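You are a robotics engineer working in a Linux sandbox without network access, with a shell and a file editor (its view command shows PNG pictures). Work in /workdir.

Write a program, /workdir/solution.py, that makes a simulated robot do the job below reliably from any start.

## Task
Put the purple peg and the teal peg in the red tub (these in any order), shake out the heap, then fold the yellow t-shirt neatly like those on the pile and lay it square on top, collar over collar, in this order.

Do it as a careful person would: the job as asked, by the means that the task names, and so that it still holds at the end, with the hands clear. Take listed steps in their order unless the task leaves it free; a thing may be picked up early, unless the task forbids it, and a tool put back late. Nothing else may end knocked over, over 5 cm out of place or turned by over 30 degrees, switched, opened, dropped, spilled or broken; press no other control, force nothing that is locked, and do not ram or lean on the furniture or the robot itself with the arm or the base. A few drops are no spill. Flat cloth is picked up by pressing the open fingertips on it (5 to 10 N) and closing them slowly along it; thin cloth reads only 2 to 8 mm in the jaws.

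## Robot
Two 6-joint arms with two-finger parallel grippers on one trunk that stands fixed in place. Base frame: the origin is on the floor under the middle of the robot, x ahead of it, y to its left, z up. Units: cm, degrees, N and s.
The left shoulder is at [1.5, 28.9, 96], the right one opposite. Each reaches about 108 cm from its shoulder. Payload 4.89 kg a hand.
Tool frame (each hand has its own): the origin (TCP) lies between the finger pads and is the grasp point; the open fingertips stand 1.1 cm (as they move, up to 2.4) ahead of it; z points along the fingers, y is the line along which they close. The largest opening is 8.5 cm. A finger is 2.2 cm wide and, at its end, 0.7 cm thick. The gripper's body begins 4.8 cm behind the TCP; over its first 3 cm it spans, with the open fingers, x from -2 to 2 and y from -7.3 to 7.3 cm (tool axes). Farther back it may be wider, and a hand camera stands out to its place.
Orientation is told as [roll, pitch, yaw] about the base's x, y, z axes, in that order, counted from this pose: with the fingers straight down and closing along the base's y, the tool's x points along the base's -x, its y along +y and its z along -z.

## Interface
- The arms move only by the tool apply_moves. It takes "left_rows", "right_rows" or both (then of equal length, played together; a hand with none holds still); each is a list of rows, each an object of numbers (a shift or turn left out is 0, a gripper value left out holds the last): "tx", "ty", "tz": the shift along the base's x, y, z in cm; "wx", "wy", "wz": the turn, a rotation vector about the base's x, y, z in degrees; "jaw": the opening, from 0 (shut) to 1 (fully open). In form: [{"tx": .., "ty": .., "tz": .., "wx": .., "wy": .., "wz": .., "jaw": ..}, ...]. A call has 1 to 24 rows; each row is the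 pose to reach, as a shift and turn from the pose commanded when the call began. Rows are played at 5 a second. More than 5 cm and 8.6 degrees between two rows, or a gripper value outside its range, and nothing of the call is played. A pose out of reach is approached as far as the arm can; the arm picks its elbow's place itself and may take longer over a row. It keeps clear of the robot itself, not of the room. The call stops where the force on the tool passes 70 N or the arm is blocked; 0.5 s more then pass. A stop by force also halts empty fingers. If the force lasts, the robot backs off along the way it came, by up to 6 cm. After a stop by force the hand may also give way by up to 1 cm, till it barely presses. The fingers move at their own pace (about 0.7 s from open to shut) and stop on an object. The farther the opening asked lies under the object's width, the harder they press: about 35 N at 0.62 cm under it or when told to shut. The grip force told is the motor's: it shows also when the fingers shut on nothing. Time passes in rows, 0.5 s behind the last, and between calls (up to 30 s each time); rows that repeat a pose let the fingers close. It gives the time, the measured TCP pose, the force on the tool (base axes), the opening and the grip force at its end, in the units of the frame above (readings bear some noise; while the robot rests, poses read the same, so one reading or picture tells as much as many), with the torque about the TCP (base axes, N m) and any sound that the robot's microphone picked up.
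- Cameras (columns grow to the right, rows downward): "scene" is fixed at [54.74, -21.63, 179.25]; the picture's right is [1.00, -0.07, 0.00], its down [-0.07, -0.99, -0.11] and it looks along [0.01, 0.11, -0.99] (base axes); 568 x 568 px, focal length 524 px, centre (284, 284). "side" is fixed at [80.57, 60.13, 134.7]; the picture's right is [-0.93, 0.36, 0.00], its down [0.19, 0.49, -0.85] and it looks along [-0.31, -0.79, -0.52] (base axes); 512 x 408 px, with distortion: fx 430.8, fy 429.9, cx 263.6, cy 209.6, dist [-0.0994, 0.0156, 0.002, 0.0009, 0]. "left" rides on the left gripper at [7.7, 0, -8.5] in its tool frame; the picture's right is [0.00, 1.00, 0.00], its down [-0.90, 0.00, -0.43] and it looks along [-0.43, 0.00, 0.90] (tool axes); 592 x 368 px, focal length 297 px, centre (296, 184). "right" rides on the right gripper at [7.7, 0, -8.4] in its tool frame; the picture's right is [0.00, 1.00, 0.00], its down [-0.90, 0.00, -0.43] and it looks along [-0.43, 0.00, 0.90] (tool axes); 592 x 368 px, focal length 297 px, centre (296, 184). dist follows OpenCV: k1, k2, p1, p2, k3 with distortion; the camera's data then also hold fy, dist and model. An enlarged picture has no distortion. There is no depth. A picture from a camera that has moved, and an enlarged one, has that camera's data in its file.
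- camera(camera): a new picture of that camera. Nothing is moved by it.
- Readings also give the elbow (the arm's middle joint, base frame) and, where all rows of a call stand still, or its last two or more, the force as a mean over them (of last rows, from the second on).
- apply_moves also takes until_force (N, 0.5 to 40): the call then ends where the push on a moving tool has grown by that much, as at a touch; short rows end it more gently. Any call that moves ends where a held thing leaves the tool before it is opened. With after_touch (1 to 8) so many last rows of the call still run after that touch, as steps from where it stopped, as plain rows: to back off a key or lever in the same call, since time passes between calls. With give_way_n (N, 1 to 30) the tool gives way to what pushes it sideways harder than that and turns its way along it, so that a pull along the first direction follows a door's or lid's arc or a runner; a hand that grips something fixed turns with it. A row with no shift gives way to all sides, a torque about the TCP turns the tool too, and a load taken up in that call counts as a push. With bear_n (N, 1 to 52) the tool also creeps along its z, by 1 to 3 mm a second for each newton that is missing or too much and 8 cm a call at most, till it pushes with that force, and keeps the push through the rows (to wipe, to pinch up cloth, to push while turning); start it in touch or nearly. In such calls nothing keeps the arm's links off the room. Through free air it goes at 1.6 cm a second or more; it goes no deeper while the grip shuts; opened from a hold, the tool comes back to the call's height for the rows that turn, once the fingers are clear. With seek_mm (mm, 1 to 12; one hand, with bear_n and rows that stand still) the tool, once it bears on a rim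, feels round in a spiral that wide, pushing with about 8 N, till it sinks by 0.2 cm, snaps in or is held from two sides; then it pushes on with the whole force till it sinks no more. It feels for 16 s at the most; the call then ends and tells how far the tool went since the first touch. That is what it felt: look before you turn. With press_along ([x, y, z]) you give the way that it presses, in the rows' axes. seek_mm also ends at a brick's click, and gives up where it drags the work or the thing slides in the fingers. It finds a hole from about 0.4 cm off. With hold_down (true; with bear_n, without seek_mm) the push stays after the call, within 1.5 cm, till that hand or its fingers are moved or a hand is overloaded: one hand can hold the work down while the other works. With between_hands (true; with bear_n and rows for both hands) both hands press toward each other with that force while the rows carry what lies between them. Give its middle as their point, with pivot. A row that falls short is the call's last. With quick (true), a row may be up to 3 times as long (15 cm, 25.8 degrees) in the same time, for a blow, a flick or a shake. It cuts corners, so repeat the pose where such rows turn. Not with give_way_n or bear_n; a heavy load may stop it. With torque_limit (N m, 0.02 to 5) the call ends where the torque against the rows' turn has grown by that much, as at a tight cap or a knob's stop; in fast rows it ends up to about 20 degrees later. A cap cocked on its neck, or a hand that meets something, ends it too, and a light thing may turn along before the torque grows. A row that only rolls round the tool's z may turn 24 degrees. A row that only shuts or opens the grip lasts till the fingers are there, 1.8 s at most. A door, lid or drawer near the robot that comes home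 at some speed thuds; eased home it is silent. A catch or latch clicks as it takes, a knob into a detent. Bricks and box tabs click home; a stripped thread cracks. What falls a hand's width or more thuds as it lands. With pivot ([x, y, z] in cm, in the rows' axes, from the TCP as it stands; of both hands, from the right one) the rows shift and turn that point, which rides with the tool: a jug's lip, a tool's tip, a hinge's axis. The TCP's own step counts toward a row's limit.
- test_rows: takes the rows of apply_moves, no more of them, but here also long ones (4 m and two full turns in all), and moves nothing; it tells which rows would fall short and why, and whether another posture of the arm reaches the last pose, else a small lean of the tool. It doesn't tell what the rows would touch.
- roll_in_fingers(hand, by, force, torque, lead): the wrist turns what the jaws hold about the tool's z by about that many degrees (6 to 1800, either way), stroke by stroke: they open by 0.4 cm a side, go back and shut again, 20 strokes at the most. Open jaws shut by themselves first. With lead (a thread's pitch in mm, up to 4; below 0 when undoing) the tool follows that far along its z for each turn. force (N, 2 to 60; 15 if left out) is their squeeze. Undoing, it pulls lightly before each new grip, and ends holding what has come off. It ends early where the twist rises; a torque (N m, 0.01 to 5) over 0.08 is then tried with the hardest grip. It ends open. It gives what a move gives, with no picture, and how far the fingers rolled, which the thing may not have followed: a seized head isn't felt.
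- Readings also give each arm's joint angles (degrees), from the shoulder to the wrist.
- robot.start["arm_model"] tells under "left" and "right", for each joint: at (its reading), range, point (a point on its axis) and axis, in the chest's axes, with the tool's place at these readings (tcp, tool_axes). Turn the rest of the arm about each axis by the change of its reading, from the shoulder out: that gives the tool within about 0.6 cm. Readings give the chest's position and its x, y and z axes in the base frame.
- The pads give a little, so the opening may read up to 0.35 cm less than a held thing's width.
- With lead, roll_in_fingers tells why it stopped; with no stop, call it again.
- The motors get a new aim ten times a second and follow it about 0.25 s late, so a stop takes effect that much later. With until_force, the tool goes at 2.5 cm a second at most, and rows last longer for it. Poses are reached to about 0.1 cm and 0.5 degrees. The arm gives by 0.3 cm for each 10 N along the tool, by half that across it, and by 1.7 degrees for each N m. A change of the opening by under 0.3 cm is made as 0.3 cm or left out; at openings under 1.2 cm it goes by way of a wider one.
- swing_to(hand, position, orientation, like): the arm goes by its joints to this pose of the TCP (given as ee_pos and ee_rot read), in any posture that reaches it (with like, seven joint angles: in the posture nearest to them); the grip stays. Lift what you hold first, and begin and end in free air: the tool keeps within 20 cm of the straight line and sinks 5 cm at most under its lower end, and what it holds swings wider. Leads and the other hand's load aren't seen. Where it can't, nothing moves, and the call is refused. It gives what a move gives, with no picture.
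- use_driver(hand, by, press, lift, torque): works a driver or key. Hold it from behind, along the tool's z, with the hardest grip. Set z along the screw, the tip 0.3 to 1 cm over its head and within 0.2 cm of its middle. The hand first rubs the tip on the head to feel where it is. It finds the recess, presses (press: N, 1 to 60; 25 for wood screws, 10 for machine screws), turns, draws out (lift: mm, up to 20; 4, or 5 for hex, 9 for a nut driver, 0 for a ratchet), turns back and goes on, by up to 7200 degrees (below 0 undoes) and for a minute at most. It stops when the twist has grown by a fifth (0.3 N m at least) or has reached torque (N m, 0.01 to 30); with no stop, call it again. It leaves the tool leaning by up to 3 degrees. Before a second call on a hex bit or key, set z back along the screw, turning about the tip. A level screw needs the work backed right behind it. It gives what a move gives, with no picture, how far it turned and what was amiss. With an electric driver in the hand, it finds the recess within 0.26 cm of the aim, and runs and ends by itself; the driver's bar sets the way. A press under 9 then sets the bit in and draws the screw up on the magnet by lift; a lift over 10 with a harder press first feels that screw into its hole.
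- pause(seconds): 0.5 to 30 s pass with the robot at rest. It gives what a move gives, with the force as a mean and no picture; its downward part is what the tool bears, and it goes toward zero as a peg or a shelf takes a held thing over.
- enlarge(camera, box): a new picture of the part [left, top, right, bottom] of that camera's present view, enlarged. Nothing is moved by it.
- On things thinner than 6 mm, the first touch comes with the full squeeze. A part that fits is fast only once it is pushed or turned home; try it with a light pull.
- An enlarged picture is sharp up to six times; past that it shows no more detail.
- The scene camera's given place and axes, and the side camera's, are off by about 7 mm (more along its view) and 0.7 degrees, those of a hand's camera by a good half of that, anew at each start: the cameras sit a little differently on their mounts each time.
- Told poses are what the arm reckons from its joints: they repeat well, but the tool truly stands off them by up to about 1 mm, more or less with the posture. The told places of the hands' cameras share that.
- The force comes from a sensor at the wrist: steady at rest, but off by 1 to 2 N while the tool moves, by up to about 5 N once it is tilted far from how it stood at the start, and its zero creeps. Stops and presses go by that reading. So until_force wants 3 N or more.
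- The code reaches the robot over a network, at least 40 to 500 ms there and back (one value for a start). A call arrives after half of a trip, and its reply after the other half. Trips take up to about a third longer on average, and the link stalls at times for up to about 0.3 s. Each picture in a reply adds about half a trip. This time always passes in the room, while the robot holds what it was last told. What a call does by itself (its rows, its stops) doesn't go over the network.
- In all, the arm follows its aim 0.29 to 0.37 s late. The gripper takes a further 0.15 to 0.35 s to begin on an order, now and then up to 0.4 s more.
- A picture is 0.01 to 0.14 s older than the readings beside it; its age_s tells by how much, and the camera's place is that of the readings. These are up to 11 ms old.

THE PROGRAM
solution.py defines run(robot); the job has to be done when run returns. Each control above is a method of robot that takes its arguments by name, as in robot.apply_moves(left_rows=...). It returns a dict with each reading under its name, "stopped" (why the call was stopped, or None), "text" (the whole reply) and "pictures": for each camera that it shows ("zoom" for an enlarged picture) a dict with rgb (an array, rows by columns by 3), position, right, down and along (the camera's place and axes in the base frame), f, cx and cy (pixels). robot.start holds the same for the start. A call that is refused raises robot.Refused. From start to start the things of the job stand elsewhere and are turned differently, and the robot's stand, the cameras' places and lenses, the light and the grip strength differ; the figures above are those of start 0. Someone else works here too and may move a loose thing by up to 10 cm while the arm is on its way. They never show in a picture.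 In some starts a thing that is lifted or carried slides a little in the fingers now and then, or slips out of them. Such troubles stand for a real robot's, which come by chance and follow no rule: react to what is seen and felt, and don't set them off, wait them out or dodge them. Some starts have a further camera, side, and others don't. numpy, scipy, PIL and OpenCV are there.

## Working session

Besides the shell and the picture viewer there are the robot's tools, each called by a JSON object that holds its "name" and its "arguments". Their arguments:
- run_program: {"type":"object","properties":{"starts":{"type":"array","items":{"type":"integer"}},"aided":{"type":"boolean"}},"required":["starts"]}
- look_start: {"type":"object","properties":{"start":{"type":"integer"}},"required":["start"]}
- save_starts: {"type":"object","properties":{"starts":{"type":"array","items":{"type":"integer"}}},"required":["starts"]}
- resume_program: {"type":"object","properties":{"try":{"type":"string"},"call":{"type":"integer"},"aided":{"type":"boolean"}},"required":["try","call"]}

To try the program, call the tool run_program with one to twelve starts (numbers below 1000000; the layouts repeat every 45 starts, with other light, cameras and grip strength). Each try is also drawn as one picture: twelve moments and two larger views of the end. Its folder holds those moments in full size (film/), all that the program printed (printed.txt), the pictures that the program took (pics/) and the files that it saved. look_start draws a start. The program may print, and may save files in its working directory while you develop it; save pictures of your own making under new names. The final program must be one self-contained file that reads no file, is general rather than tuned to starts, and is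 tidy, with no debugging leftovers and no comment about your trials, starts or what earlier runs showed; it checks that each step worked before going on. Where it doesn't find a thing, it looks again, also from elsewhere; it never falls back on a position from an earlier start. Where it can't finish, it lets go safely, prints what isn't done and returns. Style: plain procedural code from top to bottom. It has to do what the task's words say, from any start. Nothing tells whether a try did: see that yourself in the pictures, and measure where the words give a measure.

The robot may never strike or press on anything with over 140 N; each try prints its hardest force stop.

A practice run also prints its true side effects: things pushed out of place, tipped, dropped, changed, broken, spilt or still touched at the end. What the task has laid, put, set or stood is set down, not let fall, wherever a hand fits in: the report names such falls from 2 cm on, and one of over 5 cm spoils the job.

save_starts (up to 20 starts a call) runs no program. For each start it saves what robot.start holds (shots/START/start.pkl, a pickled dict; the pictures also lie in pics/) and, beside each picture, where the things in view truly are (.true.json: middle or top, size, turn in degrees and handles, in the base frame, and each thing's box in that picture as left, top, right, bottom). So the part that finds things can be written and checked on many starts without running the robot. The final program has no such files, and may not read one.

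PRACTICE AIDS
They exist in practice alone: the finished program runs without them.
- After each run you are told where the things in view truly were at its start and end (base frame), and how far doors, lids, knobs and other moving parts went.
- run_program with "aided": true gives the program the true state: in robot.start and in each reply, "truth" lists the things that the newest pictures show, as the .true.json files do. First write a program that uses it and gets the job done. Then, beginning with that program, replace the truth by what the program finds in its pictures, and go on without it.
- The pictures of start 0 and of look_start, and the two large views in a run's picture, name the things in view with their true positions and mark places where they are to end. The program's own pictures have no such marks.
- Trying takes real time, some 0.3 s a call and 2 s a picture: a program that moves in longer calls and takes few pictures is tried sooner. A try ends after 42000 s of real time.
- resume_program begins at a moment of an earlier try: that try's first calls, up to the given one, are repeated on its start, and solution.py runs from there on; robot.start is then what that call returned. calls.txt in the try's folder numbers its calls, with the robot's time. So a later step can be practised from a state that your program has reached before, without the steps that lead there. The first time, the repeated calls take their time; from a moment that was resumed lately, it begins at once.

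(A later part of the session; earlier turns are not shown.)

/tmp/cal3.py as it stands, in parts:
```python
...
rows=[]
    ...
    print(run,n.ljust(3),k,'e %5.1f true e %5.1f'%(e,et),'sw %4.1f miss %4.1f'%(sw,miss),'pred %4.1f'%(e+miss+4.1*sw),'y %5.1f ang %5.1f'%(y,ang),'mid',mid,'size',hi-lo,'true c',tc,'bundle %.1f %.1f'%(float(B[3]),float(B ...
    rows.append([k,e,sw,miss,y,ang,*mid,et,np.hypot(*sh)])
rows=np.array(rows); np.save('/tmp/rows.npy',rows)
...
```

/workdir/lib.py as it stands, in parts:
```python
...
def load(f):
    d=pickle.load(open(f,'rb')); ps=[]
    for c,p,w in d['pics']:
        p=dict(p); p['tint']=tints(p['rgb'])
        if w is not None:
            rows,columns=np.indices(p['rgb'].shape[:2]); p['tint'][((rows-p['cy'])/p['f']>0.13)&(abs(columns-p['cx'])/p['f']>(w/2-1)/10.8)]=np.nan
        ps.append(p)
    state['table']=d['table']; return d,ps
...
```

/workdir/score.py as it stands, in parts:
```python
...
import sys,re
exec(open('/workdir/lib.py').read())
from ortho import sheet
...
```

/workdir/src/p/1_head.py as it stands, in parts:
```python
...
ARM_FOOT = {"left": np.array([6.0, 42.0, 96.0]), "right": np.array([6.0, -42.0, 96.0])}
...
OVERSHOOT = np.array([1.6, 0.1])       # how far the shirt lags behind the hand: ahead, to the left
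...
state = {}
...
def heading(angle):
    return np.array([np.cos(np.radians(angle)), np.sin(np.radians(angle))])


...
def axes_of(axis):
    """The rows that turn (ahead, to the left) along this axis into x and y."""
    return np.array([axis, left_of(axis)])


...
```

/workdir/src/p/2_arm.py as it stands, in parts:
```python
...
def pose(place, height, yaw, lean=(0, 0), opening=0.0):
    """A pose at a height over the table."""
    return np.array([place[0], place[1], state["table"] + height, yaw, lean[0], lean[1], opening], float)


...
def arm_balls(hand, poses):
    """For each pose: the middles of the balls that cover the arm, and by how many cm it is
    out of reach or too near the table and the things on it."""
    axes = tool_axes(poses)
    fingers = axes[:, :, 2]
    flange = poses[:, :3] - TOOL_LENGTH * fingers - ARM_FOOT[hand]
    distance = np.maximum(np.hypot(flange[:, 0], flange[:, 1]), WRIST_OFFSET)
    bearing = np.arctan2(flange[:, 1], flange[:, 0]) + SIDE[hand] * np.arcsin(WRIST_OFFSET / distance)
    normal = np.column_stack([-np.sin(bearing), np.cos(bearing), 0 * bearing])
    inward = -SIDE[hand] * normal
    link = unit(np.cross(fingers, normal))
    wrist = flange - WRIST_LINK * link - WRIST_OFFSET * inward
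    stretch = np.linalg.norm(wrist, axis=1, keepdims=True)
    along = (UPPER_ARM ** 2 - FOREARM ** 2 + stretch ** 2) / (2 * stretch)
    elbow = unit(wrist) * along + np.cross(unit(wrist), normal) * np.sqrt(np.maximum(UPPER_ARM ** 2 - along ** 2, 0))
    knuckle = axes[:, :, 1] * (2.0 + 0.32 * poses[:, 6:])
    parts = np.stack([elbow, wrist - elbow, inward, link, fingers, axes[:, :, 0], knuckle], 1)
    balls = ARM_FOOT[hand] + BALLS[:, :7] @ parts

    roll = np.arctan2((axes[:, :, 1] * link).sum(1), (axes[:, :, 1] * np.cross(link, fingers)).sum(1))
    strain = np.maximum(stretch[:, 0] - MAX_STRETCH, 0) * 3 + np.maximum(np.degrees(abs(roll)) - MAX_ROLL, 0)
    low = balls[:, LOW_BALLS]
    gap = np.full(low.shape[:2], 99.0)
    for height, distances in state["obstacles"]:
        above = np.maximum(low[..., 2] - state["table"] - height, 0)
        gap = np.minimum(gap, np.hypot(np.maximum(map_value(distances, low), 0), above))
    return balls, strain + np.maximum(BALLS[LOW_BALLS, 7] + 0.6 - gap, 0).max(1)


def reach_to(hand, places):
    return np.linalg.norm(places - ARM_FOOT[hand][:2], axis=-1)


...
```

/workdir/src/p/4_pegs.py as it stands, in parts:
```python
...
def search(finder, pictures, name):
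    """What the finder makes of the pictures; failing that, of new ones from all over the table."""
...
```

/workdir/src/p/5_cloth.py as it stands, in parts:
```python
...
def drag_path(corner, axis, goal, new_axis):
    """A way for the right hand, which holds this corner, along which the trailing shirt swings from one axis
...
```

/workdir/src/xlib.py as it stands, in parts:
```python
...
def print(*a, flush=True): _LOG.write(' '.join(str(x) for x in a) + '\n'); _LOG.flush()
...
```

```bash
cd /workdir; cat lib.py; cat > /tmp/far.py <<'EOF'
import re,sys
exec(open('/workdir/lib.py').read())
np.set_printoptions(precision=1,suppress=True,linewidth=220)
state['table']=74.; state['obstacles']=[(0.0,np.zeros((480,600)))]
for h in (6,10,14.5):
    out=[]
    for lean in range(30,91,10):
        r=np.arange(95,120,.1); P=np.array([pose(ARM_FOOT['right'][:2]+x*heading(7),h,0,lean*heading(14)) for x in r]); s=arm_balls('right',P)[1]
        out.append((lean,round(r[s<.01].max(),1) if (s<.01).any() else None))
    print(h,out)
piles={}
for dn in sorted(glob.glob('/workdir/runs/01[5-9]_start*')):
    t=open(dn+'/log.txt').read().replace('[ ','[')
    m=re.search(r'pile felt.*?axis:<(\S+)>.*?middle:\[(.*?)\]',t); b=re.findall(r'\nbundle .*?axis:<(\S+)>.*?middle:\[(.*?)\]',t)
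    if m and len(b)>1: piles[int(dn.split('start')[-1])%45]=(np.array(m[2].split(),float),float(m[1]),np.array(b[1][1].split(),float),float(b[1][0]))
L=[]
note=lambda *a:L.append(a)
for k,(c,a,bm,ba) in sorted(piles.items()):
    row=[]
    for corner in ((-8.5,-6.3),(-6.5,-6.5),(-4.5,-6.5)):
        corner=np.array(corner); state['right']=pose(bm+corner@axes_of(heading(ba)),0,0); goal=c+(corner-OVERSHOOT)@axes_of(heading(a))
        drag_path(corner,heading(ba),goal,heading(a)); n=L[-1]; row.append('miss %4.1f slant %2.0f/%2.0f reach %5.1f goal %5.1f |'%(n[1],n[3],n[4],n[6],reach_to('right',goal)))
    print(k,c,a,bm,ba,*row)
EOF
python3 /tmp/far.py
```

```text
import os,glob,pickle,numpy as np,cv2
os.makedirs('/tmp/mk/y_start0',exist_ok=True); os.chdir('/tmp/mk/y_start0'); exec(open('/workdir/solution.py').read()); os.chdir('/workdir')
note=lambda *a:None
def load(f):
    d=pickle.load(open(f,'rb')); ps=[]
    for c,p,w in d['pics']:
        p=dict(p); p['tint']=tints(p['rgb'])
        if w is not None:
            rows,columns=np.indices(p['rgb'].shape[:2]); p['tint'][((rows-p['cy'])/p['f']>0.13)&(abs(columns-p['cx'])/p['f']>(w/2-1)/10.8)]=np.nan
        ps.append(p)
    state['table']=d['table']; return d,ps
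def last(run,n,tag): return sorted(glob.glob(f'/workdir/runs/{run}_start{n}/*_{tag}.pkl'))[-1]
def setup(run,n): d,ps=load(last(run,n,'survey')); map_table(ps); return d,ps
6 [(30, np.float64(103.3)), (40, np.float64(106.1)), (50, np.float64(107.9)), (60, np.float64(108.6)), (70, None), (80, None), (90, None)]
10 [(30, np.float64(103.1)), (40, np.float64(106.1)), (50, np.float64(108.1)), (60, np.float64(109.1)), (70, np.float64(108.8)), (80, None), (90, None)]
14.5 [(30, np.float64(102.6)), (40, np.float64(105.8)), (50, np.float64(108.1)), (60, np.float64(109.4)), (70, np.float64(109.4)), (80, np.float64(108.2)), (90, None)]
0 [100.9 -44.5] 53.2 [76.  -1.8] 120.8 miss  1.0 slant 31/21 reach 102.0 goal  95.1 | miss  0.6 slant 27/ 0 reach  99.8 goal  96.2 | miss  0.6 slant 23/ 8 reach  97.6 goal  97.2 |
1 [100.4 -44.1] 45.1 [75.9 -0.6] 126.3 miss  1.3 slant 35/26 reach 103.7 goal  92.8 | miss  0.8 slant 31/ 0 reach 101.9 goal  94.2 | miss  0.8 slant 25/19 reach  99.4 goal  95.4 |
2 [106.6 -40.7] 57.3 [77.4  1. ] 125.0 miss  1.1 slant 31/21 reach 107.1 goal 101.1 | miss  1.0 slant 25/18 reach 104.8 goal 102.2 | miss  0.6 slant 22/10 reach 103.1 goal 103.1 |
3 [108.5 -49.6] 37.1 [75.5 -8. ] 132.9 miss  7.3 slant 50/34 reach 108.8 goal 100.1 | miss  3.7 slant 44/42 reach 108.8 goal 101.6 | miss  1.4 slant 36/35 reach 108.8 goal 103.0 |
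4 [ 99.7 -55.9] 33.8 [ 70.7 -11.3] 130.7 miss  1.6 slant 43/23 reach 106.9 goal  92.3 | miss  1.0 slant 36/34 reach 103.3 goal  93.7 | miss  1.0 slant 30/30 reach 101.2 goal  95.1 |
5 [104.  -46.8] 50.1 [77.8 -8.5] 126.2 miss  1.2 slant 38/26 reach 106.3 goal  97.9 | miss  1.2 slant 32/24 reach 104.2 goal  99.0 | miss  0.7 slant 28/ 6 reach 102.3 goal 100.1 |
8 [ 98.8 -46.2] 47.8 [74.3 -2. ] 123.5 miss  1.2 slant 33/24 reach 101.0 goal  92.2 | miss  0.7 slant 30/12 reach  99.2 goal  93.4 | miss  0.6 slant 25/ 0 reach  96.8 goal  94.5 |
9 [100.1 -42.3] 38.4 [76.8  0.1] 121.5 miss  1.4 slant 41/24 reach 106.7 goal  90.9 | miss  1.3 slant 35/26 reach 103.8 goal  92.5 | miss  0.8 slant 31/ 2 reach 101.9 goal  93.9 |
10 [109.7 -31.4] 57.5 [83.3 10.8] 126.1 miss  2.6 slant 33/30 reach 108.8 goal 103.7 | miss  0.8 slant 24/22 reach 108.8 goal 104.9 | miss  0.5 slant 24/20 reach 107.6 goal 106.0 |
11 [109.8 -31.8] 36.6 [80.6  6.6] 135.0 miss 14.2 slant 55/34 reach 108.8 goal  99.5 | miss  9.6 slant 52/49 reach 108.8 goal 101.2 | miss  7.1 slant 45/43 reach 108.8 goal 102.8 |
13 [ 99.1 -42.7] 38.5 [74.8 -0.5] 127.6 miss  1.4 slant 41/25 reach 105.3 goal  90.0 | miss  0.9 slant 35/24 reach 102.4 goal  91.5 | miss  0.8 slant 31/ 5 reach 101.1 goal  92.9 |
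14 [101.7 -45. ] 24.1 [76.4 -1.7] 127.1 miss  1.7 slant 52/39 reach 108.8 goal  90.0 | miss  1.1 slant 43/41 reach 108.1 goal  91.8 | miss  1.1 slant 36/32 reach 107.1 goal  93.5 |
15 [ 99.3 -54. ] 34.9 [70.4 -6.7] 124.1 miss  1.5 slant 41/20 reach 106.5 goal  91.6 | miss  1.5 slant 35/22 reach 103.4 goal  93.1 | miss  0.8 slant 30/ 6 reach 100.9 goal  94.4 |
16 [ 99.5 -51.6] 52.6 [73.7 -6. ] 125.2 miss  1.1 slant 29/21 reach  99.7 goal  94.9 | miss  0.6 slant 25/12 reach  97.8 goal  95.9 | miss  0.5 slant 25/ 0 reach  96.8 goal  96.8 |
17 [ 97.9 -45.2] 58.1 [73.6 -2.2] 126.8 miss  0.6 slant 28/13 reach  97.3 goal  93.2 | miss  0.6 slant 24/ 9 reach  95.2 goal  94.2 | miss  0.5 slant 26/ 5 reach  95.0 goal  95.0 |
19 [ 96.8 -47.1] 44.0 [73.6 -4.8] 129.9 miss  0.9 slant 38/ 8 reach 100.0 goal  89.6 | miss  0.8 slant 32/ 3 reach  98.6 goal  90.9 | miss  0.9 slant 25/24 reach  95.7 goal  92.1 |
20 [ 96.4 -42. ] 49.6 [73.3  0.6] 122.3 miss  1.1 slant 32/24 reach  98.7 goal  89.5 | miss  0.7 slant 28/ 8 reach  96.5 goal  90.8 | miss  0.7 slant 22/19 reach  94.2 goal  91.9 |
21 [101.  -37.4] 66.3 [78.1  4. ] 120.9 miss  0.5 slant 21/13 reach  98.8 goal  97.1 | miss  0.4 slant 21/ 3 reach  97.9 goal  97.9 | miss  0.3 slant 26/12 reach  98.7 goal  98.7 |
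22 [ 97.7 -47.6] 26.9 [73.4 -5.2] 130.0 miss  1.7 slant 47/25 reach 107.3 goal  87.0 | miss  1.1 slant 41/35 reach 103.9 goal  88.8 | miss  1.1 slant 34/34 reach 101.7 goal  90.4 |
23 [ 99.  -54.7] 52.6 [ 69.5 -11.1] 127.6 miss  1.2 slant 32/24 reach  99.6 goal  95.2 | miss  0.7 slant 28/13 reach  98.0 goal  96.2 | miss  0.6 slant 23/ 2 reach  97.0 goal  97.0 |
24 [107.6 -48. ] 53.5 [77.2 -5.9] 123.4 miss  1.2 slant 33/23 reach 108.5 goal 102.3 | miss  1.1 slant 28/21 reach 106.3 goal 103.4 | miss  0.6 slant 24/12 reach 104.7 goal 104.3 |
25 [108.3 -35.8] 48.2 [80.4  7.9] 132.1 miss  2.9 slant 38/34 reach 108.8 goal 100.5 | miss  1.1 slant 29/29 reach 108.8 goal 101.9 | miss  0.9 slant 23/22 reach 107.4 goal 103.2 |
26 [104.1 -37.5] 44.8 [78.6  6. ] 124.0 miss  1.3 slant 36/27 reach 108.4 goal  95.7 | miss  0.8 slant 31/23 reach 106.0 goal  97.2 | miss  0.7 slant 27/ 3 reach 104.7 goal  98.5 |
27 [ 97. -45.] 51.4 [73.3 -3.4] 126.3 miss  1.1 slant 32/24 reach  98.5 goal  90.9 | miss  0.7 slant 28/ 8 reach  96.6 goal  92.1 | miss  0.8 slant 23/17 reach  94.2 goal  93.1 |
28 [103.8 -38.8] 43.6 [78.3  5. ] 127.8 miss  1.3 slant 36/27 reach 108.3 goal  95.3 | miss  0.8 slant 30/23 reach 106.1 goal  96.8 | miss  0.8 slant 25/23 reach 104.0 goal  98.1 |
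29 [110.5 -49.9] 67.8 [ 80.1 -12.1] 125.3 miss  0.9 slant 28/18 reach 108.4 goal 108.4 | miss  0.1 slant 22/22 reach 108.8 goal 109.0 | miss  1.6 slant 28/27 reach 108.8 goal 109.5 |
```

```bash
cd /workdir; sed -i 's/rows.append(\[k,e,sw,miss,y,ang,\*mid,et,np.hypot(\*sh)\])/rows.append([k,e,sw,miss,y,ang,*mid,et,np.hypot(*sh),np.hypot(*arr(E[0])[4:6]),np.hypot(*END[4:6]),int(run),int(n),*(R@(goal-c)),*tc,*arr(D[0]),float(D[6])])/' /tmp/cal3.py; python3 /tmp/cal3.py 017,018,019 > /tmp/cal3.out; cat > /tmp/reg.py <<'EOF'
import numpy as np
np.set_printoptions(precision=2,suppress=True,linewidth=200)
r=np.load('/tmp/rows.npy'); names='k e sw miss y ang mx my et shove ls le run n gx gy cx cy kx ky togo'.split(); 
for title,sel in (('18+19 first',(r[:,0]==0)&(r[:,12]>=18)),('all first',r[:,0]==0),('all',r[:,0]>=0)):
    d={k:r[sel,i] for i,k in enumerate(names)}; d['T']=(d['y']+d['ang'])/2; d['dl']=d['ls']-d['le']; d['dlp']=np.maximum(d['dl']-10,0); d['r17']=(d['run']==17)*1.; d['swp']=np.maximum(d['sw'],0); d['swn']=np.minimum(d['sw'],0)
    print(title,sel.sum())
    for cols in (['e','sw','miss'],['e','sw','miss','dl'],['e','sw','dl'],['e','sw','miss','ls'],['e','sw','miss','ls','le'],['e','sw','miss','dlp'],['e','swp','swn','miss','dl']):
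        X=np.c_[np.ones(sel.sum()),np.array([d[c] for c in cols]).T]; w=np.linalg.lstsq(X,d['T'],rcond=None)[0]; print('  ',cols,w,'res %.2f'%(d['T']-X@w).std())
d={k:r[:,i] for i,k in enumerate(names)}
for i in np.argsort(d['ls']-d['le']):
    if d['k'][i]==0: print(int(d['n'][i]),'e %5.1f sw %4.1f miss %4.1f ls %4.1f le %4.1f  y %5.1f ang %5.1f T %5.1f'%(*[d[k][i] for k in 'e sw miss ls le y ang'.split()],(d['y'][i]+d['ang'][i])/2),'mid-goal+corner',np.array([d['mx'][i]-d['gx'][i]+d['kx'][i],d['my'][i]-d['gy'][i]+d['ky'][i]]),np.array([d['cx'][i]-d['gx'][i]+d['kx'][i],d['cy'][i]-d['gy'][i]+d['ky'][i]]))
EOF
python3 /tmp/reg.py
```

```text
18+19 first 21
   ['e', 'sw', 'miss'] [-2.1   0.03  0.35  0.71] res 3.01
   ['e', 'sw', 'miss', 'dl'] [-2.88  0.22  0.82  0.26  0.29] res 1.86
   ['e', 'sw', 'dl'] [-3.72 -0.01 -0.23  0.3 ] res 1.89
   ['e', 'sw', 'miss', 'ls'] [-5.86  0.78  2.79  0.66  0.28] res 2.17
   ['e', 'sw', 'miss', 'ls', 'le'] [-3.59  0.35  1.29  0.32  0.3  -0.24] res 1.84
   ['e', 'sw', 'miss', 'dlp'] [-1.38  0.23  1.05  0.27  0.36] res 1.71
   ['e', 'swp', 'swn', 'miss', 'dl'] [-4.5   0.2   1.34 -2.64 -0.04  0.32] res 1.53
all first 33
   ['e', 'sw', 'miss'] [-1.42  0.11  0.62  0.75] res 3.06
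   ['e', 'sw', 'miss', 'dl'] [-1.65  0.2   0.87  0.65  0.1 ] res 2.95
   ['e', 'sw', 'dl'] [-2.3  -0.27 -1.23  0.13] res 3.23
   ['e', 'sw', 'miss', 'ls'] [-4.06  0.36  1.26  0.6   0.15] res 2.88
   ['e', 'sw', 'miss', 'ls', 'le'] [-4.07  0.36  1.26  0.6   0.15  0.  ] res 2.88
   ['e', 'sw', 'miss', 'dlp'] [-1.28  0.2   0.91  0.59  0.16] res 2.85
   ['e', 'swp', 'swn', 'miss', 'dl'] [-1.8   0.21  1.01  0.35  0.64  0.09] res 2.94
all 47
   ['e', 'sw', 'miss'] [0.01 0.28 1.06 0.8 ] res 3.02
   ['e', 'sw', 'miss', 'dl'] [-0.16  0.35  1.22  0.69  0.09] res 2.93
   ['e', 'sw', 'dl'] [-0.4  -0.13 -1.01  0.14] res 3.24
   ['e', 'sw', 'miss', 'ls'] [-3.44  0.51  1.52  0.54  0.18] res 2.80
   ['e', 'sw', 'miss', 'ls', 'le'] [-3.88  0.52  1.55  0.53  0.18  0.03] res 2.79
   ['e', 'sw', 'miss', 'dlp'] [0.17 0.35 1.26 0.64 0.16] res 2.84
   ['e', 'swp', 'swn', 'miss', 'dl'] [-0.27  0.36  1.33  0.75  0.67  0.09] res 2.93
377 e  -0.6 sw -1.1 miss  1.0 ls 20.0 le 20.0  y  -8.0 ang   5.4 T  -1.3 mid-goal+corner [1.44 0.08] [ 0.73 -0.28]
424 e -12.3 sw  1.9 miss  0.8 ls 20.0 le 20.0  y  -6.6 ang  -2.2 T  -4.4 mid-goal+corner [2.45 0.4 ] [1.66 1.01]
380 e -12.9 sw  2.0 miss  1.1 ls 20.0 le 20.0  y  -4.8 ang   0.5 T  -2.2 mid-goal+corner [2.05 0.39] [1.56 0.95]
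335 e  -4.6 sw  0.9 miss  0.8 ls 20.0 le 20.0  y  -5.9 ang   0.1 T  -2.9 mid-goal+corner [0.98 0.37] [1.42 0.44]
27 e  -3.4 sw  0.6 miss  1.1 ls 20.0 le 20.0  y   1.8 ang   8.0 T   4.9 mid-goal+corner [0.77 2.07] [0.3  1.09]
29 e -21.8 sw  3.2 miss  8.7 ls 45.1 le 44.0  y   5.8 ang   9.5 T   7.7 mid-goal+corner [1.64 2.24] [1.61 2.73]
337 e -11.9 sw  2.6 miss  1.1 ls 24.3 le 20.0  y  -5.6 ang   1.2 T  -2.2 mid-goal+corner [2.22 0.24] [1.66 0.71]
426 e   0.2 sw -1.1 miss  0.5 ls 24.4 le 20.0  y  -4.4 ang   2.8 T  -0.8 mid-goal+corner [1.04 0.67] [0.96 0.38]
323 e  -7.8 sw  1.7 miss  0.8 ls 24.6 le 20.0  y  -2.5 ang   2.7 T   0.1 mid-goal+corner [0.99 1.35] [0.62 1.58]
368 e  -5.1 sw -0.1 miss  1.2 ls 24.6 le 19.9  y  -5.2 ang  -0.3 T  -2.7 mid-goal+corner [0.91 0.02] [-0.03  0.21]
315 e  -6.2 sw  1.3 miss  1.0 ls 24.6 le 20.0  y   0.2 ang   6.4 T   3.3 mid-goal+corner [0.56 1.67] [0.38 1.52]
373 e -12.4 sw  1.8 miss  1.4 ls 24.9 le 20.0  y  -4.7 ang   0.3 T  -2.2 mid-goal+corner [1.44 0.4 ] [ 1.19 -0.  ]
376 e  -6.0 sw  0.2 miss  1.1 ls 29.2 le 20.0  y  -5.8 ang  -0.4 T  -3.1 mid-goal+corner [1.19 0.05] [0.84 0.62]
406 e -10.2 sw  1.2 miss  1.3 ls 29.3 le 20.0  y  -3.0 ang   1.2 T  -0.9 mid-goal+corner [1.12 0.48] [0.42 0.63]
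319 e -22.3 sw  5.1 miss  1.6 ls 29.9 le 20.0  y  -1.5 ang   1.4 T  -0.1 mid-goal+corner [1.51 1.35] [0.71 1.87]
409 e -18.0 sw  3.1 miss  1.6 ls 29.9 le 20.0  y  -3.7 ang  -1.4 T  -2.5 mid-goal+corner [2.1  0.35] [1.21 0.99]
420 e -12.9 sw  1.8 miss  1.5 ls 29.9 le 20.0  y  -7.3 ang  -2.0 T  -4.6 mid-goal+corner [ 1.26 -0.58] [ 1.14 -0.25]
434 e -31.2 sw  5.4 miss  4.5 ls 54.2 le 43.9  y  -3.3 ang  -0.4 T  -1.8 mid-goal+corner [1.1 0.3] [1.64 0.66]
407 e  -3.3 sw -0.4 miss  1.0 ls 40.3 le 30.0  y  -5.1 ang   4.1 T  -0.5 mid-goal+corner [2.78 0.27] [1.18 0.98]
369 e -18.1 sw  3.2 miss  1.3 ls 31.1 le 20.0  y  -6.9 ang  -0.9 T  -3.9 mid-goal+corner [2.03 0.05] [1.02 0.57]
389 e -35.2 sw  5.5 miss  4.6 ls 53.9 le 39.5  y  -0.2 ang   3.5 T   1.6 mid-goal+corner [0.39 0.99] [0.52 0.33]
329 e -22.6 sw  5.0 miss  2.2 ls 39.2 le 20.0  y   0.2 ang   2.3 T   1.2 mid-goal+corner [0.99 0.56] [1.26 0.71]
28 e -14.9 sw  3.4 miss  1.1 ls 39.2 le 20.0  y  -3.5 ang   1.4 T  -1.0 mid-goal+corner [1.06 0.72] [0.02 0.54]
326 e -10.5 sw -0.4 miss 12.2 ls 47.4 le 25.0  y  -1.7 ang   6.5 T   2.4 mid-goal+corner [0.09 0.25] [-0.66 -0.71]
318 e  -8.3 sw -0.7 miss 11.0 ls 48.3 le 25.0  y   6.5 ang   9.3 T   7.9 mid-goal+corner [0.23 1.79] [-1.07  1.27]
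431 e -20.9 sw  3.8 miss  1.6 ls 43.8 le 20.0  y   3.0 ang   7.1 T   5.0 mid-goal+corner [0.04 2.13] [0.28 1.43]
386 e -20.8 sw  4.1 miss  0.8 ls 44.0 le 20.0  y   4.0 ang   9.3 T   6.6 mid-goal+corner [1.08 2.24] [1.41 2.02]
26 e -13.4 sw  2.5 miss  3.0 ls 47.9 le 20.0  y  -5.5 ang  -4.1 T  -4.8 mid-goal+corner [ 0.33 -0.07] [ 0.78 -0.05]
371 e -12.7 sw -1.5 miss 15.9 ls 57.8 le 25.0  y   2.5 ang   8.3 T   5.4 mid-goal+corner [0.55 0.88] [0.41 1.1 ]
408 e  -8.7 sw -1.5 miss 11.5 ls 58.0 le 25.0  y   6.5 ang   9.4 T   7.9 mid-goal+corner [-0.59  2.86] [-1.4   2.02]
385 e -16.8 sw  2.2 miss  3.2 ls 58.2 le 25.0  y   1.1 ang   7.5 T   4.3 mid-goal+corner [1.72 1.72] [0.65 1.06]
416 e -10.2 sw -1.5 miss 16.8 ls 57.1 le 20.0  y   9.8 ang   9.4 T   9.6 mid-goal+corner [-0.08  3.65] [-0.9  2.3]
363 e -20.1 sw  1.7 miss  6.6 ls 58.9 le 20.0  y   3.3 ang   8.4 T   5.8 mid-goal+corner [-0.19  1.45] [-0.4   0.72]
```

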